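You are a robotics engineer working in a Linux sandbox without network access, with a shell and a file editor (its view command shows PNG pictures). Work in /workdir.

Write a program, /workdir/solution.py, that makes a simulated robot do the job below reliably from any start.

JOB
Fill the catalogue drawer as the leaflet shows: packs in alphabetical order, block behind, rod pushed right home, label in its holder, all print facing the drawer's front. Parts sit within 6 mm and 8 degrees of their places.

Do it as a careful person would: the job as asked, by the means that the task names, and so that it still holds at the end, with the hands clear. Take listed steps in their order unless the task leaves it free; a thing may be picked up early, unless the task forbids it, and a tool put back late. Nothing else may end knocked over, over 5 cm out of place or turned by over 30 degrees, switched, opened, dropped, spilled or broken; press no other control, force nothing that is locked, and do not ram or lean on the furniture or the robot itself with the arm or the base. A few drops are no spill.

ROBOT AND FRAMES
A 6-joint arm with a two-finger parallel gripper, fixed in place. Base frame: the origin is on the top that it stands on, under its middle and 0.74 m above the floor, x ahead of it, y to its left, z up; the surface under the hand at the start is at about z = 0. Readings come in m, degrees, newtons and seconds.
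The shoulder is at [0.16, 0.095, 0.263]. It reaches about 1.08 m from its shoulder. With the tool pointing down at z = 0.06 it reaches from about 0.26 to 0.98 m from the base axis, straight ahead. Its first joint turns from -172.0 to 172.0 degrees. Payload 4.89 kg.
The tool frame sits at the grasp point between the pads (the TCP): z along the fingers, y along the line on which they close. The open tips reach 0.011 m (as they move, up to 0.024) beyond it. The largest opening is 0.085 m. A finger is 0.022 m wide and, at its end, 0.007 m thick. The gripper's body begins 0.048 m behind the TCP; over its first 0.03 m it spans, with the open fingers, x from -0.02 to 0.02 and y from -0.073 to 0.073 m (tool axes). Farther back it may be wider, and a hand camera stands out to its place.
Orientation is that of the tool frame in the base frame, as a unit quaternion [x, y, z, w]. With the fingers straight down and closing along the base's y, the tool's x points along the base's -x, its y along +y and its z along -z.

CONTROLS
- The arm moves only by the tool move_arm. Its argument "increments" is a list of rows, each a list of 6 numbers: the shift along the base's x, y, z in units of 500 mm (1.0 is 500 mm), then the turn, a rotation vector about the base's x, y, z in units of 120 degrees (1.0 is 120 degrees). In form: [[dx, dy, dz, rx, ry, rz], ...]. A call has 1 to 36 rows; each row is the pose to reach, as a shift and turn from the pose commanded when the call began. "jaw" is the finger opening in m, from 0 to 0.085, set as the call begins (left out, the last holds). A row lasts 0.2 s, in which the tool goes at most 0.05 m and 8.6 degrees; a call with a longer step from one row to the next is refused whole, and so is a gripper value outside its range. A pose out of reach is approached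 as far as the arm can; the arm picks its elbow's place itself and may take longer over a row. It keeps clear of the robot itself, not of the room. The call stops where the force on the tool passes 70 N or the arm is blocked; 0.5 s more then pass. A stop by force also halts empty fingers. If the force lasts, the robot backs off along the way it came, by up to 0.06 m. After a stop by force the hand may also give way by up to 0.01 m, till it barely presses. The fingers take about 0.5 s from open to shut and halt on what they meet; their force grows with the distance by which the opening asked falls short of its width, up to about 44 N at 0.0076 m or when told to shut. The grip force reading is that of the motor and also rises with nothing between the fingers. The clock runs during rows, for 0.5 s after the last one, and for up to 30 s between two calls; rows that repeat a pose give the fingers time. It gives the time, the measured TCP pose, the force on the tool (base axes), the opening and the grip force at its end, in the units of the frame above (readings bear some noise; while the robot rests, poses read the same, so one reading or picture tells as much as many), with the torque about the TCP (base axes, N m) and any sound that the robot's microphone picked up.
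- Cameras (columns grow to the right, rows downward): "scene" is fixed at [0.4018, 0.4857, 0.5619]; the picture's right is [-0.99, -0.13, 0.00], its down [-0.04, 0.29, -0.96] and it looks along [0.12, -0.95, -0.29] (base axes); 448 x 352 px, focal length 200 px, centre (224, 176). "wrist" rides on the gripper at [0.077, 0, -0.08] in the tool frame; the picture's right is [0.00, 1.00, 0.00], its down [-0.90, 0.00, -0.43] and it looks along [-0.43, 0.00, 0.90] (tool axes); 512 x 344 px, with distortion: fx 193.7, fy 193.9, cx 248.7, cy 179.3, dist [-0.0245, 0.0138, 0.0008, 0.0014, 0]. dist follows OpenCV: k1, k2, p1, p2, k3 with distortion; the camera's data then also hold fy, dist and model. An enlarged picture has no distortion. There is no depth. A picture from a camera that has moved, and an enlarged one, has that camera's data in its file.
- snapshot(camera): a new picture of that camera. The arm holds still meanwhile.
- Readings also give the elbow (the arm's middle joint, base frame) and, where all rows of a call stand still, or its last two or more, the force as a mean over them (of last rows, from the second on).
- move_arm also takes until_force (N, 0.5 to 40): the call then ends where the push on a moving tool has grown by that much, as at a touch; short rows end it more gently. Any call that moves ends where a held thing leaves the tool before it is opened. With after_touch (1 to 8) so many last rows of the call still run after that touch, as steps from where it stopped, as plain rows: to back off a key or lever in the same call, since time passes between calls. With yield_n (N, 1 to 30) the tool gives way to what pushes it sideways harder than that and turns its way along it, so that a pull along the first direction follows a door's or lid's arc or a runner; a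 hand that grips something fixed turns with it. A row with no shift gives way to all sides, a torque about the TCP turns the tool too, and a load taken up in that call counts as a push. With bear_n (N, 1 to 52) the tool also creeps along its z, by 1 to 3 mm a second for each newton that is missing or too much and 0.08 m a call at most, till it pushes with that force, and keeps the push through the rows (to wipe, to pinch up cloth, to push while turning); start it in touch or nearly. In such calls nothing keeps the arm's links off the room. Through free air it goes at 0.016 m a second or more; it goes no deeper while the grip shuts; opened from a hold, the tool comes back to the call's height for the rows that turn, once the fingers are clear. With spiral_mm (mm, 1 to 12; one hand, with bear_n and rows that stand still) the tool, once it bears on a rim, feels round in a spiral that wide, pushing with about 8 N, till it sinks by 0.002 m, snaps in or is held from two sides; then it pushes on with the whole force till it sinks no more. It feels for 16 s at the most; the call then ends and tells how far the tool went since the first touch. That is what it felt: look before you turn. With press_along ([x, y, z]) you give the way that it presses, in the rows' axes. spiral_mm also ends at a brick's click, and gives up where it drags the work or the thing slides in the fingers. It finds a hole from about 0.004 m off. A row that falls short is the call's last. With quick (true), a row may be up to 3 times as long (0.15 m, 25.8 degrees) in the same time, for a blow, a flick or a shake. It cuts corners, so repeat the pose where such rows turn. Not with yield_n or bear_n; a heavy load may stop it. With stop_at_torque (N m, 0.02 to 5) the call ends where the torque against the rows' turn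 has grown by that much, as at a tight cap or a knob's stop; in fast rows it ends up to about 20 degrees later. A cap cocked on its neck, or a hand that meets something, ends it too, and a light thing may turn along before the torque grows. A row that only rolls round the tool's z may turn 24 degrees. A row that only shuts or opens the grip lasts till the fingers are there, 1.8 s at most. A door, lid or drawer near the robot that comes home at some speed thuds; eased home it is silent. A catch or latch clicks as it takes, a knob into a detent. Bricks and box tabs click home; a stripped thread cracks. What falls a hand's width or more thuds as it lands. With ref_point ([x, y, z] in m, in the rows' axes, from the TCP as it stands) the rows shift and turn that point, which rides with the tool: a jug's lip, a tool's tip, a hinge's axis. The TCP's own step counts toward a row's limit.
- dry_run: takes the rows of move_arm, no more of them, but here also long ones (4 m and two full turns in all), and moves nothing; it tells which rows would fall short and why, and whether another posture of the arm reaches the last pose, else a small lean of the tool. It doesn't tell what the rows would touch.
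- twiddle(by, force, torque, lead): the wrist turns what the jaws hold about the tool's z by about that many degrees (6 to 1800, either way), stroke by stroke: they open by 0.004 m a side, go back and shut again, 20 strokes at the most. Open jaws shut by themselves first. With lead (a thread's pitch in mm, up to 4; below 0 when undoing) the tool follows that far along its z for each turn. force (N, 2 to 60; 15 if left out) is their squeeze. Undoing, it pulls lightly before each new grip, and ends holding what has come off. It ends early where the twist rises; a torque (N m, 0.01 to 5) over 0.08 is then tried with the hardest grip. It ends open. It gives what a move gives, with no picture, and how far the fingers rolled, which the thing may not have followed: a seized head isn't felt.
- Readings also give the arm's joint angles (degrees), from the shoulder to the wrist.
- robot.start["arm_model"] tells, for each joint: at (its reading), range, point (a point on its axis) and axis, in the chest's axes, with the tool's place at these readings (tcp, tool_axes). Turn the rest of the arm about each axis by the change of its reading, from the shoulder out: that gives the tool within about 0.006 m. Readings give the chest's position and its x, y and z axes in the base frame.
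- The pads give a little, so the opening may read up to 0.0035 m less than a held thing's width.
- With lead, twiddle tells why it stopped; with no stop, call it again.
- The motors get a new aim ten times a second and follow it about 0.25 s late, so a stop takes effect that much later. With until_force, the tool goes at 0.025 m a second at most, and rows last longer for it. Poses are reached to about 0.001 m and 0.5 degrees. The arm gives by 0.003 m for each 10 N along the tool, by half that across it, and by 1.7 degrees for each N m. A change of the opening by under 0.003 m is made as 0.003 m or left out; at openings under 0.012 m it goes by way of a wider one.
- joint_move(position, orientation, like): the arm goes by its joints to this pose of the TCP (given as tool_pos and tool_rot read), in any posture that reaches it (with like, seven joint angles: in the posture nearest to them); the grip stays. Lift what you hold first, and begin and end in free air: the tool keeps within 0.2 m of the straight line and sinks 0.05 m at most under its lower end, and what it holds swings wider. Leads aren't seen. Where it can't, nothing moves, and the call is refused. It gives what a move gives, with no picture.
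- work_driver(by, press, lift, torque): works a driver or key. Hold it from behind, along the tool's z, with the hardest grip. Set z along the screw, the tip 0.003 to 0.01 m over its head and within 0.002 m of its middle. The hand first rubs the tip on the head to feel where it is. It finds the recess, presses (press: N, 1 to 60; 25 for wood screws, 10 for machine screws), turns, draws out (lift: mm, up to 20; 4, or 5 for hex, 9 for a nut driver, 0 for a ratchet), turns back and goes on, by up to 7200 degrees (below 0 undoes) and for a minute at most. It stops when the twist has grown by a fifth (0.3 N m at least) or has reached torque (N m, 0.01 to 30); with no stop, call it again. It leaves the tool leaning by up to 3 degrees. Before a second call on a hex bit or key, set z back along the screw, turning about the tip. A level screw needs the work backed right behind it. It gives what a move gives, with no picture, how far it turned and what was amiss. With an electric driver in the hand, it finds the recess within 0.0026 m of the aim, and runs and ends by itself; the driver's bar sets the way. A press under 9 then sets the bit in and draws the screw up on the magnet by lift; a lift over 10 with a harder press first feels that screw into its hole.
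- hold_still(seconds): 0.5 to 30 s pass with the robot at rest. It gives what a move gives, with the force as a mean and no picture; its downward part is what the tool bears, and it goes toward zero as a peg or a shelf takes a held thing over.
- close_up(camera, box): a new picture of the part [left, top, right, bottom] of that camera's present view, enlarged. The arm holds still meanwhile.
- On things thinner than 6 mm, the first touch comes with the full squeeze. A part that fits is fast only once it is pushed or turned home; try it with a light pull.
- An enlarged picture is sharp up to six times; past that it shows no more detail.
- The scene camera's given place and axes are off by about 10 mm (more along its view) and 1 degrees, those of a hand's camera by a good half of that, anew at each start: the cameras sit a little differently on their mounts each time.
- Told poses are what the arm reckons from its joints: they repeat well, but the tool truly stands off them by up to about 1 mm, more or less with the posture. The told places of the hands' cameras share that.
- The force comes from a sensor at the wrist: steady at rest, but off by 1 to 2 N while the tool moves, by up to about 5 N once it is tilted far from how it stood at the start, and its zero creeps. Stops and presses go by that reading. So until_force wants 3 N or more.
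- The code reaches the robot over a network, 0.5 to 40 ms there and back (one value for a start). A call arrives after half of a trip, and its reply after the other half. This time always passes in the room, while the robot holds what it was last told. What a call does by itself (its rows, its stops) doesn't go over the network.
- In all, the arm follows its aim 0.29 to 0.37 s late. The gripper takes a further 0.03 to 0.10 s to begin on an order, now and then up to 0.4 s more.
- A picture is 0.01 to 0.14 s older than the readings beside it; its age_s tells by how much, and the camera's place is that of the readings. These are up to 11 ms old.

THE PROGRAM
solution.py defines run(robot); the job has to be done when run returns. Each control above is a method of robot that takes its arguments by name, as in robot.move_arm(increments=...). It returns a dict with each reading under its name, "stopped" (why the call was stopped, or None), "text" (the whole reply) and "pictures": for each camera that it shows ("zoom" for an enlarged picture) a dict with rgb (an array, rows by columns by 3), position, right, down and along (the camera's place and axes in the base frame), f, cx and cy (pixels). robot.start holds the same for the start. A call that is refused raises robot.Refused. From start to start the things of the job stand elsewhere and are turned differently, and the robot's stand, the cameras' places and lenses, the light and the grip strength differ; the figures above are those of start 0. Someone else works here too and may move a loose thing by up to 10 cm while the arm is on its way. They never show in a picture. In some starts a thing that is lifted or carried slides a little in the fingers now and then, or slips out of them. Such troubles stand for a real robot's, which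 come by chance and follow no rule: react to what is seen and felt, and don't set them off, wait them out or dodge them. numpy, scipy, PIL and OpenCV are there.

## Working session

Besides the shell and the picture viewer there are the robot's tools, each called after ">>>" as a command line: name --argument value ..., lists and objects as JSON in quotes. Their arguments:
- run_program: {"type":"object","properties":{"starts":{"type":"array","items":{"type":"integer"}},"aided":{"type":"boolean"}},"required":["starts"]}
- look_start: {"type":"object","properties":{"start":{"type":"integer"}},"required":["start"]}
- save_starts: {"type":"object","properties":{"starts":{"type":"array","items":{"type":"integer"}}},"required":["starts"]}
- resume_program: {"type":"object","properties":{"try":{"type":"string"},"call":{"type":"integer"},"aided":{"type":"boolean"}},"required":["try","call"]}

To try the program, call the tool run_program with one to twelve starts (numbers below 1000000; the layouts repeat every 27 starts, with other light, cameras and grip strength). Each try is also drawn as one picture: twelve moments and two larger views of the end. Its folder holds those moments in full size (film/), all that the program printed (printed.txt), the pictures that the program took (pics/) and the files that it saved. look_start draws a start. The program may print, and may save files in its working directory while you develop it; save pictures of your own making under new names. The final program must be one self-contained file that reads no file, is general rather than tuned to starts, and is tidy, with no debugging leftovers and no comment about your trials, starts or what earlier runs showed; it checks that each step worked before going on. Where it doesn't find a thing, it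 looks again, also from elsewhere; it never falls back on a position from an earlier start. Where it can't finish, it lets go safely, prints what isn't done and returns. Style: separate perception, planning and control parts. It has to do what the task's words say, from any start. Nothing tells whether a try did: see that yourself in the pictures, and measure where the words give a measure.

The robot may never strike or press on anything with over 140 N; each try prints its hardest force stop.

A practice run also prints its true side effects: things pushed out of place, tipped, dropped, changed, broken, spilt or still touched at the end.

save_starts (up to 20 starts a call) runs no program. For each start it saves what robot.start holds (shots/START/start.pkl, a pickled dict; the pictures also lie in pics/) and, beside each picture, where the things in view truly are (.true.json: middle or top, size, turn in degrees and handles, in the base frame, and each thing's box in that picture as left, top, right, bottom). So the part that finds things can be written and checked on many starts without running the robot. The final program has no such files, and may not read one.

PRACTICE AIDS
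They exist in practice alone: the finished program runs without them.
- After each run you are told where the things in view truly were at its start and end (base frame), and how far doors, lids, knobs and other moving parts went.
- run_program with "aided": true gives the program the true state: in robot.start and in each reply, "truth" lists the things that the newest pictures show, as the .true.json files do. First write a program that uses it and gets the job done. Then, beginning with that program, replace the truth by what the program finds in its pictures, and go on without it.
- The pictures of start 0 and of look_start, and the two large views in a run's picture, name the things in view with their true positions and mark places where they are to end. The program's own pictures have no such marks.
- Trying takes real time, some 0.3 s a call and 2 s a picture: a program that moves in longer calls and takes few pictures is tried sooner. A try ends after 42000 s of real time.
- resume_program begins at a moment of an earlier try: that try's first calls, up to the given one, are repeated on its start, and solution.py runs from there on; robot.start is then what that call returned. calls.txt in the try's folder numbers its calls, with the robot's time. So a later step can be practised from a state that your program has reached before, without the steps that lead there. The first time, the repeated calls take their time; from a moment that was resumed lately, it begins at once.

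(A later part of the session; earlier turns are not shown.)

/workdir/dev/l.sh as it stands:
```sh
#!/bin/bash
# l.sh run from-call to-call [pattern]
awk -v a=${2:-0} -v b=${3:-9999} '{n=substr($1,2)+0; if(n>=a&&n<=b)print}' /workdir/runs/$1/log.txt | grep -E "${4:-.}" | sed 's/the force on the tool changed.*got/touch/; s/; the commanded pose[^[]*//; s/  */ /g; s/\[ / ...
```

```bash
cd /workdir && cat src/f_job.py | head -260
```

```text
# ============================================================================
# The job
# ============================================================================

# How far from its place in the drawer a part is looked for, as a twist.
IN_SLOT, IN_HOLDER = (0.004, 0.018, 0, 0, 0, 0.06), (0.008, 0, 0.014, 0, 0.6, 0)


class Hands:
    """Picks things up, carries them and puts them down."""

    def __init__(self, world, planner, arm, scout):
        self.world, self.planner, self.arm, self.scout = world, planner, arm, scout

    def grasp(self, thing, grip, way):
        """Comes down this way and shuts the fingers on the thing."""
        arm, tool = self.arm, thing.pose @ grip.approach
        self.planner.failed_grasps.append(tool)
        arm.move(way[:1], jaw=grip.opening)
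        if arm.feel([*way, tool]) and not (grip.thin and apart(arm.pose, tool)[0] < 3 * MM):
            raise Setback(f"the fingers met something on the way to the {thing.name}", thing)
        if grip.thin:
            arm.set_jaw(grip.width + 8 * MM)
            if arm.feel([shift(z=-6 * MM) @ arm.aim], 3, 0.004):
                arm.move([arm.aim @ shift(z=tip_reach(arm.gap) - tip_reach(grip.width))], 0.01)
        arm.set_jaw(0)
        log('gripped', thing.name, arm.gap, arm.force, tw(inverse(tool) @ arm.pose))  #DEV
        if not max(0.45 * grip.width, grip.width - 4 * MM) < arm.gap < grip.width + 4 * MM:
            arm.set_jaw(grip.opening)
            raise Setback(f"the fingers missed the {thing.name}", thing)
        self.planner.failed_grasps.pop()

    def take(self, thing, grips, serves):
        """Picks the thing up, just clear of the table. Returns False if none of the grips that serve can be taken."""
        arm, planner = self.arm, self.planner
        for _ in range(4):
            grip = planner.choose_grip(arm.aim, thing, thing.pose, grips, serves)
            if grip is None:
                return False
            planned = thing.pose
            arm.spread()
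            arm.go(planner.pick(thing, planned, grip)[0][-1])
            self.scout.confirm(thing)
            if thing.shape.is_sheet and apart(planned, thing.pose)[0] < 5 * MM:
                thing.pose = planned  # a sheet is measured poorly from its edge
            ways = planner.pick(thing, thing.pose, grip)
            if ways and apart(planned, thing.pose)[1] < 20:
                self.grasp(thing, grip, ways[0][::-1])
                arm.held, arm.grip = thing, grip
                arm.as_taken = arm.in_hand = grip.in_hand(arm.pose, thing.pose)
                arm.move(ways[1][:1], 0.08)
                return True
        raise Setback(f"the {thing.name} cannot be reached", thing)

    def let_go(self, opening):
        self.arm.held = None
        self.arm.set_jaw(opening)

    def set_down(self, spot):
        arm, thing = self.arm, self.arm.held
        empty, loaded = self.planner.pick(thing, spot, arm.grip)
        if self.planner.can_skim(arm.room(), arm.aim, loaded[0]):
            del loaded[1:]
        else:
            arm.go(loaded[-1])
            if thing is not self.world.label:
                self.scout.check_hand()
        arm.feel([*loaded[::-1], spot @ inverse(arm.in_hand)])
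        self.let_go(arm.grip.opening)
        thing.pose = spot
        short = max(arm.aim[2, 3] - (spot @ arm.grip.approach)[2, 3], 0)
        arm.move([shift(z=short) @ pose for pose in empty], 0.08)

    def put_aside(self):
        """Sets what is held down on the nearest free spot."""
        arm, thing = self.arm, self.arm.held
        stances = [shift(z=drop) @ stance for stance in sum(stages(self.world, thing), ())
                   for drop in (0, 0.006, 0.012, 0.018)]
        for spot in self.planner.spots(thing, list(filter(arm.grip.suits, stances))[:1], 0.04):
            if self.planner.pick(thing, spot, arm.grip):
                self.set_down(spot)
                thing.lose()
                return
        raise Setback(f"there is no room for the {thing.name}")

    def drag(self, thing):
        """Draws a thing that no grip can reach into the open, with the shut fingertips on its top."""
        arm, plan = self.arm, self.planner.drag(thing)
        if plan is None:
            raise Setback(f"the {thing.name} cannot be reached", thing)
        way, offset = plan
        arm.go(way[0])
        arm.set_jaw(0)
        arm.feel(way[1:], 4, 0.012)
        log('DRAG', offset * 1000, arm.force)  #DEV
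        arm.send([frame(position=offset * share) @ arm.aim for share in np.linspace(0, 1, 20)], bear_n=6)
        arm.move([shift(z=0.03) @ arm.aim], 0.05)

    def fetch(self, thing, grips, course):
        """Gets the thing into the hand so that it can follow its course, if need be by way of other spots."""
        serves = functools.cache(lambda grip: self.planner.delivers(thing, grip, course))
        for _ in range(5):
            if thing is self.world.label:
                self.scout.check_print()
            if self.take(thing, [grip for grip in grips if grip.suits(thing.pose)], serves):
                return
            detour = self.planner.detour(thing, list(filter(serves, plainest(grips, 12))))
            if detour is None:
                self.drag(thing)
            elif self.take(thing, detour[0], bool):
                self.set_down(detour[1])
            self.scout.locate(thing)
        raise Setback(f"the {thing.name} cannot be picked up where it lies", thing)

    def take_hold(self, thing, grips):
        """Grips a part that sits in the drawer, without lifting it. Returns the grip."""
        arm = self.arm
        for grip in sorted(grips, key=lambda grip: grip.cost + self.planner.travel(arm.aim, thing.pose @ grip.hold)):
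            way = self.planner.room(grip.opening, ignore=[thing]).way_out(thing.pose @ grip.approach, -MM)
            if way:
                arm.go(way[-1])
                self.grasp(thing, grip, way[::-1])
                return grip
        raise Setback(f"the {thing.name} cannot be reached", self.world.drawer)

    def push(self, thing, courses, force):
        """Pushes a part in the drawer to its stop with the shut fingers."""
        arm, poses = self.arm, self.planner.push(thing, courses)
        if poses is None:
            raise Setback(f"the {thing.name} cannot be reached", self.world.drawer)
        arm.go(poses[0])
        arm.set_jaw(0)
        if arm.feel(poses[:-1]):
            raise Setback(f"the fingers met something on the way to the {thing.name}", self.world.drawer)
        arm.feel(poses[-1:], force, 0.008)
        log('pushed', arm.force @ self.world.drawer.pose[:3, :3], tw(inverse(poses[-1]) @ arm.pose))  #DEV
        arm.move(poses[-2::-1], 0.08)

    def feed(self, length, unloaded):
        """Moves the held rod on into the drawer, giving way to what presses it sideways."""
        arm, axes = self.arm, self.world.drawer.pose[:3, :3]
        start, offset = arm.aim, np.zeros(3)
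        for offset[1] in np.linspace(0, length, 2 + int(length / 0.014))[1:]:
            stuck = arm.feel([frame(position=axes @ offset) @ start], 7, 0.012)
            load = (arm.force - unloaded) @ axes
            log('feed', load, offset * 1000)  #DEV
            offset += 0.3 * MM * (load - load.clip(-0.8, 0.8))
            if stuck:
                break

    def slide_drawer(self, spot):
        arm, drawer = self.arm, self.world.drawer
        plan = self.planner.slide(spot)
        if plan is None:
            raise Setback("there is no free way to slide the drawer", drawer)
        grip, poses = plan
        arm.spread()
        arm.go(shift(z=0.09) @ drawer.pose @ grip.approach)
        self.scout.confirm(drawer)
        self.grasp(drawer, grip, [shift(z=0.03) @ drawer.pose @ grip.approach])
        stopped = arm.follow([[pose @ grip.hold for pose in poses[1:]]], 0.025)
        self.world.put(drawer, upright(arm.pose @ inverse(grip.hold)))
        self.let_go(grip.opening)
        arm.move([shift(z=0.09) @ arm.aim], 0.08)
        self.scout.confirm(drawer)
        if stopped:
            raise Setback(stopped, drawer)


class Job:
    """The leaflet's steps. Each checks its result and can be begun again after a setback."""

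    def __init__(self, robot):
        self.robot, self.world = robot, World()
        self.planner = Planner(self.world, Kinematics(robot.start))
        self.arm = Arm(robot, self.planner)
        self.scout = Scout(robot, self.world, self.planner, self.arm)
        self.hands = Hands(self.world, self.planner, self.arm, self.scout)
        self.drawer_home = None

    def make_room(self, is_handy):
        """Slides the drawer to where the arm can work on it."""
        if not is_handy():
            if self.drawer_home is None:
                self.drawer_home = self.world.drawer.pose
            self.hands.slide_drawer(self.planner.handy_spot(is_handy))

    def aimed(self, course):
        """The tool poses at which the held thing follows this course."""
        return [self.world.drawer.pose @ step @ inverse(self.arm.in_hand) for step in course]

    def check_hand(self):
        thing = self.arm.held
        if not self.scout.check_hand():
            self.hands.put_aside()
            raise Setback(f"the {thing.name} sat badly in the fingers", thing)

    def bring(self, thing, grips, course):
        """Holds the thing at the start of its course, and sees that the drawer is there."""
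        if self.arm.held is not thing:
            self.make_room(lambda: self.planner.can_deliver(thing, grips, course))
            self.hands.fetch(thing, grips, course)
        self.arm.go(self.aimed(course)[0])
        self.scout.confirm(self.world.drawer)

    def is_in_slot(self, thing, rank):
        """Near enough for the next part to nudge it home. The block may face either way."""
        distance, angle = apart(thing.pose, self.world.drawer.pose @ slot(rank))
        return distance < (11 if rank else 19) * MM and (angle < 6 or thing is self.world.block and angle > 174)

    def lower(self, poses):
        """Takes the held part down into the drawer, then along its floor. From a wall, it feels for the opening."""
        arm, axes, bottom = self.arm, self.world.drawer.pose[:3, :2], poses[-3]
        for number, offset in enumerate(trials((0, -2.5, 2.5, -5, 5), (0, -1.8), 0.7)):
            aside = frame(position=axes @ offset)
            above = [shift(z=arm.aim[2, 3] + 3 * MM - bottom[2, 3]) @ aside @ bottom] if number else poses[:-3]
            if number:
                arm.move([shift(z=3 * MM) @ arm.aim], 0.02)
            landed = arm.feel([*above, aside @ bottom])
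            height = arm.pose[2, 3] - bottom[2, 3]
            log('lowered', offset * 1000, landed, round(height * 1000, 1))  #DEV
            if height < 0.012:
                arm.feel([shift(z=landed * (height + 3 * MM)) @ aside @ pose for pose in poses[-2:]])
                return
        arm.move([shift(z=poses[0][2, 3] - arm.aim[2, 3]) @ arm.aim], 0.05)
        raise Setback(f"the {arm.held.name} met something on its way in", self.world.drawer)

    def stand_in_drawer(self, rank):
        """Files the pack of this rank, or after the packs the block."""
        arm, world = self.arm, self.world
        thing = [*world.packs, world.block][rank]
        grips, course = (block_grips(), block_course()) if thing is world.block else (pack_grips(), pack_course(rank))
        if arm.held or not self.is_in_slot(thing, rank):
            self.bring(thing, grips, course)
            self.check_hand()
            self.lower(self.aimed(course))
            self.hands.let_go(arm.grip.width + 4 * MM)
            thing.pose = world.drawer.pose @ slot(rank)
            arm.move([arm.aim @ shift(z=-0.035)], 0.03)
        self.scout.view_drawer(apply(slot(rank), thing.shape.middle))
        if self.scout.measure(thing, slot(rank), IN_SLOT) is None or not self.is_in_slot(thing, rank):
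            raise Setback(f"the {thing.name} does not stand in its place", thing)
        world.filed.append(thing)

    def start_rod(self):
        """Puts the rod's point through the hole in the front."""
        arm, rod, drawer = self.arm, self.world.rod, self.world.drawer
        course = rod_course()
        if not arm.held:
            self.make_room(self.planner.can_thread)
        self.bring(rod, rod_grips(), course)
        arm.move(self.aimed(course)[1:2])
        if arm.feel(self.aimed(course)[2:3]):
            raise Setback("the rod met something before the drawer")
        self.check_hand()
        before, axes = self.aimed(course)[3], drawer.pose[:3, :3]
        for across, up in trials((0, -3, 3), (0, -3, 3, -6, 6), 2.5):
            aside = shift(y=across) @ about(shift(z=0.018), turn("y", np.degrees(up / ROD_HALF)))
```

```bash
cd /workdir && cat src/f_job.py | tail -n +261; cat dev/x_main.py dev/hooks.py; ls dev/clean_v1.py; ls runs | tail -8
```

```text
            arm.settle(before @ aside, apply(arm.in_hand, (ROD_HALF, 0, 0)), -4 * MM * axes[:, 1])
            outside, unloaded = arm.aim, arm.force
            log('settled', tw(inverse(drawer.pose @ course[3]) @ rod.pose))  #DEV
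            if self.rod_enters(unloaded):
                self.hands.feed(ROD_STARTED - self.world.rod_depth, unloaded)
                self.hands.let_go(0.014)
                self.world.filed.append(rod)
                arm.move([frame(position=axes @ (0, -0.01, 0.03)) @ arm.aim], 0.03)
                return
            arm.move([outside], 0.02)
        arm.move(self.aimed(course)[2:3], 0.05)
        self.hands.put_aside()
        raise Setback("the rod does not find the hole", drawer, rod)

    def rod_enters(self, unloaded):
        """Pushes the rod at the front. It is in the hole if it goes on lightly, or holds against a light pull."""
        arm, world, forward = self.arm, self.world, self.world.drawer.pose[:3, 1]
        arm.feel([frame(position=0.012 * forward) @ arm.aim], 3, 0.006)
        log('touch', world.rod_depth * 1000, (arm.force - unloaded) @ world.drawer.pose[:3, :3])  #DEV
        if world.rod_depth < 3.5 * MM:
            return False
        self.hands.feed(0.016 - world.rod_depth, unloaded)
        push = (unloaded - arm.force) @ forward
        arm.move([frame(position=-0.004 * forward) @ arm.aim], 0.01)
        log('pull', (arm.force - unloaded) @ world.drawer.pose[:3, :3])  #DEV
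        return push < 2.5 or (arm.force - unloaded) @ forward > 1.2

    def see_rod(self):
        """How far the rod is seen to be in. While most of it is out, it hangs a little."""
        depth = self.world.rod_depth
        self.scout.view_drawer((0, (depth - ROD_HOME) / 2, HOLE_HEIGHT), (0.45 * (depth > 0.13), -0.15, 1))
        hole = shift(x=ROD_HALF - depth + INNER_FRONT / 2)
        place = rod_at(depth, DROOP * (depth < 0.12))
        if self.scout.measure(self.world.rod, place, [0.025, 0.001, 0, 0, 0, 0.05], hole) is None:
            raise Setback("the rod is not to be seen in its hole", self.world.drawer)
        return self.world.rod_depth

    def thread_rod(self):
        """Holds the rod level by its knob and feeds it through the packs into the block."""
        arm, rod, drawer = self.arm, self.world.rod, self.world.drawer
        depth = self.see_rod()
        if depth > ROD_THREADED - 8 * MM:
            return
        grip = self.hands.take_hold(rod, [grip for grip in knob_grips() if self.planner.delivers(rod, grip, knob_course()[1:])])
        unloaded = arm.force
        arm.move([drawer.pose @ rod_at(depth) @ grip.hold], 0.01)
        self.hands.feed(ROD_THREADED + 2 * MM - depth, unloaded)
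        rod.pose = arm.pose @ inverse(grip.hold)
        self.hands.let_go(grip.width + 8 * MM)
        arm.move([frame(position=-0.015 * drawer.pose[:3, 1]) @ arm.aim], 0.03)
        if self.see_rod() < ROD_THREADED - 8 * MM:
            raise Setback("the rod is stuck on its way through the packs")

    def push_rod(self):
        world = self.world
        self.hands.push(world.rod, push_courses(), 8)
        world.rod.pose = world.drawer.pose @ rod_at(ROD_HOME)
        if self.see_rod() < ROD_HOME - 1.5 * MM:
            raise Setback("the rod is not right home")

    def close_up_packs(self):
        """The rod takes the packs along; moving the block forward brings them back to their places."""
        arm, world, drawer = self.arm, self.world, self.world.drawer
        for slack in np.array([1.5, 2.5, 3.5, 4.5]) * MM:
            self.scout.view_drawer(drawer.shape.middle)
            first, last = (self.scout.measure(world.packs[rank], slot(rank), IN_SLOT) for rank in (0, 4))
            if first is None or last is None:
                raise Setback("the packs are not to be seen in the drawer", drawer)
            if first[1, 3] < 4 * MM:
                return
            world.block.pose = drawer.pose @ slot(4) @ shift(y=last[1, 3] + PACK_THICKNESS)
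            grip = self.hands.take_hold(world.block, follower_grips())
            arm.feel([frame(position=-(first[1, 3] + slack) * drawer.pose[:3, 1]) @ arm.aim], 9, 0.004)
            log('closed', arm.force @ drawer.pose[:3, :3], arm.gap)  #DEV
            self.hands.let_go(grip.opening)
            self.scout.view_drawer(drawer.shape.middle)
            self.push_rod()
        raise Setback("the packs stand too far back")

    def insert_label(self):
        arm, label, drawer = self.arm, self.world.label, self.world.drawer
        course = label_course()
        self.bring(label, label_grips() if abs(label.pose[2, 1]) < 0.25 else lying_label_grips(), course)
        for back in np.array([0, 1.2, -1.2, 2.4]) * MM:
            if self.label_enters([shift(y=back) @ step for step in course]):
                self.hands.let_go(arm.grip.width + 8 * MM)
                self.world.filed.append(label)
                arm.move([shift(z=0.02) @ arm.aim], 0.03)
                return
            arm.move([shift(z=0.02) @ arm.aim], 0.02)
        self.hands.put_aside()
        raise Setback("the label does not go into its holder", drawer, label)

    def label_enters(self, course):
        """Takes the held label along its course by touch. Returns whether it went into the holder."""
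        arm, label, axes = self.arm, self.world.label, self.world.drawer.pose[:3, :3]
        arm.move(self.aimed(course)[:1], 0.05)
        if arm.feel(self.aimed(course)[1:2], 3.5, 0.006):
            arm.in_hand = inverse(arm.pose) @ shift(z=FRONT_HEIGHT - label.pose[2, 3]) @ label.pose
        log('stood', (label.pose[2, 3] - FRONT_HEIGHT) * 1000)  #DEV
        over, dipped, at_back, past_side, level, inside = self.aimed(course)[2:]
        arm.move([shift(z=0.008) @ arm.aim, over], 0.03)
        if arm.feel([dipped], 4, 0.012):
            return False
        arm.move([at_back], 0.005)
        arm.feel([past_side], 3.5, 0.005)
        aside = frame(position=axes[:, 0] * ((arm.pose - past_side)[:3, 3] @ axes[:, 0] + LABEL_OVERRUN))
        log('side', aside[:3, 3] @ axes * 1000, arm.force @ axes)  #DEV
        arm.feel([aside @ level, aside @ inside], 3, 0.004)
        for reach in np.array([2, 2.8, 0]) * MM:
            log('inserted', tw(inverse(self.world.drawer.pose @ course[-1]) @ label.pose), arm.force @ axes)  #DEV
            if apart(arm.pose, aside @ inside)[0] < 0.011:
                arm.feel([aside @ inside], 5, 0.006)
                return apart(arm.pose, aside @ inside)[0] < 0.007
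            if reach:
                arm.rub(axes[:, :2], (MM, reach))
        return False

    def fit_label(self):
        """Puts the label in its holder, and presses it down if it has not slid down by itself."""
        world, label = self.world, self.world.label
        if label not in world.filed:
            self.insert_label()
        for _ in range(3):
            self.scout.view_drawer(apply(LABEL_PLACE, label.shape.middle), (0, -0.6, 1))
            raised = shift(z=0.011) @ LABEL_PLACE
            offset = self.scout.measure(label, raised, IN_HOLDER, frame(position=label.shape.middle))
            if offset is None or apart(offset, np.eye(4))[1] > 10:
                world.filed.remove(label)
                raise Setback("the label does not sit in its holder", label if offset is None else world.drawer)
            if (raised @ offset)[2, 3] < HOLDER_SEAT + 2.5 * MM:
                return
            self.hands.push(label, press_courses(), 8)
        world.filed.remove(label)
        raise Setback("the label does not go down in its holder")

    def restore_drawer(self):
        """Slides the drawer back to where it stood."""
        drawer = self.world.drawer
        if self.drawer_home is not None:
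            middle = frame(position=drawer.shape.middle)
            distance, angle = apart(drawer.pose @ middle, self.drawer_home @ middle)
            if distance > 0.03 or angle > 20:
                self.hands.slide_drawer(self.drawer_home)

    def inspect(self):
        """Looks the filled drawer over, and sets right what has shifted."""
        self.close_up_packs()
        if self.see_rod() < ROD_HOME - 1.5 * MM:
            self.push_rod()
        self.fit_label()

    def withdraw(self):
        """Puts down what is still held and takes the hand clear."""
        if self.arm.held:
            self.hands.put_aside()
        self.arm.rise()

    def persist(self, step, *needed):
        """Carries a step out; after a setback, finds what is in doubt and tries again."""
        in_doubt = []
        for attempts_left in range(15, -1, -1):
            try:
                while in_doubt := in_doubt or [thing for thing in needed if thing.pose is None]:
                    if in_doubt[0] not in self.world.filed and in_doubt[0] is not self.arm.held:
                        self.scout.locate(in_doubt[0])
                    del in_doubt[0]
                return step()
            except Setback as setback:
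                in_doubt += [thing for thing in setback.in_doubt if thing not in in_doubt]
                if not attempts_left:
                    raise
            except (ArithmeticError, LookupError, TypeError, ValueError, cv2.error) as error:
                import traceback; log('Error', traceback.format_exc())  #DEV
                in_doubt = [thing for thing in (*needed, self.world.drawer) if thing.pose is not None]
                if not attempts_left:
                    raise Setback(f"what was seen made no sense ({error})") from error

    def steps(self):
        """What is to be done, in order: its name, how, and the things that it needs."""
        world = self.world
        return [("finding the things", self.scout.survey),
                ("calibrating the camera", self.scout.calibrate),
                ("looking at the parts", self.scout.take_stock),
                *[(f"filing the {thing.name}", functools.partial(self.stand_in_drawer, rank), thing)
                  for rank, thing in enumerate([*world.packs, world.block])],
                ("starting the rod", self.start_rod, world.rod),
                ("threading the rod", self.thread_rod),
                ("pushing the rod home", self.push_rod),
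                ("closing up the packs", self.close_up_packs),
                ("fitting the label", self.fit_label, world.label),
                ("putting the drawer back", self.restore_drawer),
                ("the last check", self.inspect, world.label)]

    def run(self):
        left = self.steps()
        try:
            while left:
                self.persist(*left[0][1:])
                del left[0]
            print("The drawer is filled.")
        except Setback as setback:
            print(f"Gave up because {setback}. Not done: {', '.join(step[0] for step in left)}.")
        try:
            self.persist(self.withdraw)
        except Setback as setback:
            print(f"The hand could not be cleared because {setback}.")


def run(robot):
    Job(robot).run()
_run=run
def guard(f):
    import traceback
    t0=time.time()
    try: f()
    except Exception as e: log(traceback.format_exc());print('CRASH',repr(e))
    log('END real',round(time.time()-t0),'cpu',round(time.process_time()),rel(*[c+' pack' for c in PACK_COLOURS],'block','rod','label'))
def run(robot): guard(lambda:_run(Spy(robot)))


# ---- development hooks
import pickle,time,sys
np.set_printoptions(precision=2,suppress=True,linewidth=200)
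NAMES={'drawer':'oak catalogue drawer','block':'follower block','rod':'brass card rod','rod rest':'rod rest','label':'drawer label','label stand':'slotted label stand','leaflet':'catalogue leaflet',**{f'{c} pack':f'{c} card pack' for c in PACK_COLOURS}}
DEV=dict(n=0,calls=0,truth={},log=None,clock=0)
def tw(P): x=to_twist(P);return np.r_[x[:3]*1000,np.degrees(x[3:])]
def log(*a):
    if DEV['log'] is None: DEV['log']=open('log.txt','w')
    print(f"[{DEV['calls']} {DEV['clock']:.0f}]",*a,file=DEV['log'],flush=True)
def tr(name):
    t=DEV['truth'].get(NAMES[name]);return '' if t is None else f"T{np.array(t['centre'])*1000} y{t['yaw']} t{t['tilt']}"
def draw(shot,items,tag,solids=()):
    im=cv2.resize(np.clip(shot.rgb,0,255).astype('u1'),None,fx=2,fy=2,interpolation=cv2.INTER_CUBIC)
    for shape,pose in items:
        a=Aspect(shot,shape,pose,solids)
        for u in (shot.project(apply(pose,a.points))+.5)*2-.5: cv2.circle(im,tuple(np.round(u*16).astype(int)),14,(0,255,0),-1,cv2.LINE_AA,4)
    cv2.imwrite(f"v{DEV['calls']:03d}_{tag.replace(' ','_')}.jpg",im[...,::-1])
class Spy:
    def __init__(s,r):
        s.r=r;s.start=r.start;s.Refused=r.Refused
        for t in r.start.get('truth') or []: DEV['truth'][t['name']]=t
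    def __getattr__(s,n):
        def f(**k):
            r=getattr(s.r,n)(**k);DEV['calls']+=1;DEV['clock']=r.get('clock',DEV['clock']);DEV['reply']=r
            for t in r.get('truth') or []: DEV['truth'][t['name']]=t
            if r.get('stopped'): log('STOP',r['stopped'],r.get('force'),r.get('tool_pos'),r.get('finger_gap'))
            for l in r['text'].split('\n'):
                if any(w in l.lower() for w in('sound','heard','thud','click')): log('SOUND',l)
            return r
        return f
def wrap_(cls,name,after=None,before=None):
    old=getattr(cls,name)
    def f(s,*a,**k):
        b=before(s,*a,**k) if before else None
        r=old(s,*a,**k)
        if after: after(s,r,b,*a,**k)
        return r
    setattr(cls,name,f)
def _shot(s,r,b,*a,**k):
    DEV['shot']=r;p=list(DEV['reply']['pictures'].values())[0]
    pickle.dump(dict(pic=p,tool=r.tool,gap=s.arm.gap,offset=s.lens.offset,tone=s.lens.table_tone,poses={t.name:t.pose for t in s.world.things},in_hand=s.arm.in_hand,held=s.arm.held and s.arm.held.name,truth=DEV['reply'].get('truth')),open(f"s{DEV['calls']:03d}.pkl",'wb'))
wrap_(Scout,'shoot',_shot)
def rel(*names):
    T=DEV['truth'];d=T.get(NAMES['drawer'])
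    if not d: return ''
    D=shift(*d['centre'][:2])@turn('z',d['yaw'])@shift(y=-.0777)
    return ' '.join(f"R{np.round(apply(inverse(D),T[NAMES[n]]['centre'])*1000,1)} y{wrap(T[NAMES[n]]['yaw']-d['yaw'])} t{T[NAMES[n]]['tilt']}" for n in names if NAMES[n] in T)
def _acc(s,r,b,thing,shots,poses,*a):
    P=thing.pose if r else poses[0];sh,so=s.world.figure(thing)
    log(('accept' if r else 'REJECT')+'3'*(len(shots)>1),thing.name,np.sort([f[0] for f in DEV['fits']])[::-1][:3],apply(P,thing.shape.middle)*1000,round(bearing(P[:3,0]),1),*([P[2,:3]] if P[2,2]<.999 else []),tr(thing.name))
    for i,shot in enumerate(shots): draw(shot,[(sh,P)],thing.name+('' if r else '_no')+(str(i) if len(shots)>1 else ''),so)
wrap_(Scout,'adopt',_acc)
def _hand(s,r,b,*a):
    sc,shots,H=DEV['hand'];th=s.arm.held
    log('hand',th.name,round(sc,2),tw(s.arm.grip.hold@H),'gap',s.arm.gap,apply(s.arm.pose@H,th.shape.middle)*1000,'nom',apply(s.arm.pose@inverse(s.arm.grip.hold),th.shape.middle)*1000,tr(th.name));[draw(x,[(th.shape,s.arm.pose@H)],'hand'+'2'*i) for i,x in enumerate(shots)]
wrap_(Scout,'check_hand',_hand)
wrap_(Job,'persist',None,lambda s,step,*a:log('STEP',getattr(step,'__name__',None) or step.args,'cpu',round(time.process_time())))
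wrap_(Hands,'slide_drawer',None,lambda s,spot:log('SLIDE',tw(inverse(s.world.drawer.pose@shift(y=.078))@spot@shift(y=.078)),'cpu',round(time.process_time())))
wrap_(Hands,'set_down',None,lambda s,spot:log('SETDOWN',s.arm.held.name,spot[:3,3],spot[2,:3]))
wrap_(Arm,'can_run',lambda s,r,b,route:r or log('SHORT dry',s.planner.kinematics.joints(s.aim,False),s.planner.kinematics.joints(route[-1],False),DEV['reply']['text'][:150].replace(chr(10),'|')))
_si=Setback.__init__
def _sb(s,*a): _si(s,*a);log('SETBACK',a[0])
Setback.__init__=_sb
047_start125
048_start120
048_start123
049_start123
050_start123
051_start123
052_start123
053_start123ls: cannot access 'dev/clean_v1.py': No such file or directory
```

```bash
cd /workdir && find / -name "clean_v1*" 2>/dev/null; dev/l.sh 053_start123 0 999 'STOP|SETBACK|SOUND|SETDOWN|gripped|END|STEP' | head -70
```

```text
[9 689] gripped label 0.002 [-0.1 0.4 0.3] [-0.14 -0.05 -0.5 0.02 -0.16 -0.16]
[14 696] SETDOWN label [0.27 0.29 0. ] [0. -0.24 0.97]
[19 711] END real 28 cpu 2 R[1.4 31.6 52. ] y0.0 t0 R[0.2 55.7 52. ] y0.0 t0 R[0.1 79.7 52. ] y0.0 t0 R[0. 106.7 52. ] y0.0 t0 R[0.9 131.7 52. ] y0.0 t0 R[-0.3 154.8 54. ] y-180.0 t0 R[0. 78.7 17. ] y
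[19 711] STEP fit_label cpu 2
[51 759] STOP row 5: touch [-0.7, 0.0, -0.1] [0.2657, 0.3115, 0.0226] 0.0402
[53 762] gripped label 0.0 [-1.2 -1.3 8.5] [-0.28 -0.13 -1.8 -0.12 0.23 -0.1 ]
[54 764] SETBACK the fingers missed the label
[78 801] STOP row 6: touch [-1.4, -0.3, 0.3] [0.2648, 0.3092, 0.0224] 0.0406
[80 808] gripped label 0.0 [-2. -0.3 7.9] [-0.17 -0.1 -1.98 0.23 0. -0.34]
[81 810] SETBACK the fingers missed the label
[105 849] STOP row 7: touch [-1.1, 0.3, -0.3] [0.2648, 0.308, 0.0175] 0.0663
[107 852] gripped label 0.0581 [-1.1 0.7 -0.5] [0.52 0.02 0.12 -0.08 -0.08 -0.17]
[108 854] SETDOWN label [0.24 0.26 0. ] [0. -1. 0.]
[132 894] STOP row 32: touch [-0.7, 1.2, 0.5] [0.2342, 0.2891, 0.0274] 0.0745
[132 894] SETBACK the fingers met something on the way to the label
[154 932] STOP row 32: touch [-0.7, -1.0, 1.5] [0.2341, 0.2897, 0.0274] 0.0745
[154 932] SETBACK the fingers met something on the way to the label
[178 971] STOP row 6: touch [-1.1, -0.5, 0.0] [0.2347, 0.278, 0.0224] 0.0406
[180 974] STOP row 1: the force on the tool passed its limit at 90 N (the readings are from after the stop)[-1.6, -0.9, -0.1] [0.2345, 0.278, 0.0254] 0.032
[180 974] gripped label 0.032 [-1.6 -0.9 -0.1] [0.1 -0.24 -1.58 0.23 0.23 -0.08]
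[181 975] SETDOWN label [0.21 0.26 0. ] [0. -1. 0.]
[182 978] STOP row 14: touch [-1.1, -0.5, -0.5] [0.205, 0.2785, 0.0253] 0.032
[207 1018] STOP row 5: touch [-0.5, 0.5, -0.1] [0.2383, 0.2699, 0.0248] 0.0402
[209 1021] gripped label 0.0316 [-0.9 0.6 0.3] [0.01 0.28 -0.06 -0.01 -0.3 0.06]
[210 1022] SETDOWN label [0.2 0.25 0. ] [0. -1. 0.]
[236 1067] STOP row 7: touch [-0.5, 0.8, 0.0] [0.2023, 0.2809, 0.0205] 0.0663
[238 1070] gripped label 0.0581 [-1.3 0.9 -0.1] [-1.32 -0.02 -0.69 -0.09 -0. 0.05]
[242 1080] STOP row 24: the held thing left the tool[-0.6, -0.7, -1.4] [0.3109, 0.3893, 0.1441] 0.0
[242 1080] SOUND heard: thud
[242 1080] SETBACK the label slipped out of the fingers
[274 1126] STOP row 7: touch [-0.5, 0.2, -0.1] [0.3804, 0.4144, 0.0249] 0.0406
[276 1129] gripped label 0.032 [-0.9 0. -0.9] [-0.45 0.18 0. -0.22 -0.06 0.1 ]
[277 1130] SETDOWN label [0.4 0.37 0. ] [0. -1. 0.]
[305 1181] STOP row 7: touch [-1.0, 0.5, 1.6] [0.4085, 0.4054, 0.0194] 0.0663
[307 1184] gripped label 0.0581 [0. 0.8 1.2] [-1.12 0.02 -1.25 0.03 0.11 0.03]
[314 1200] STOP row 27: touch [-0.1, -0.1, -0.4] [0.2683, 0.3964, 0.1361] 0.0581
[318 1210] STOP row 13: touch [-0.1, -1.5, -1.4] [0.2761, 0.3871, 0.1354] 0.0581
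[327 1227] STEP withdraw cpu 45
[327 1227] END real 296 cpu 45 R[1.4 31.6 52. ] y0.0 t0 R[1.2 55.6 52. ] y0.0 t0 R[1.1 79.7 52. ] y0.0 t0 R[0. 106.7 52. ] y0.0 t0 R[0.9 130.7 52. ] y0.0 t0 R[-0.3 154.8 54. ] y-180.0 t0 R[1. 78.7 17.
```

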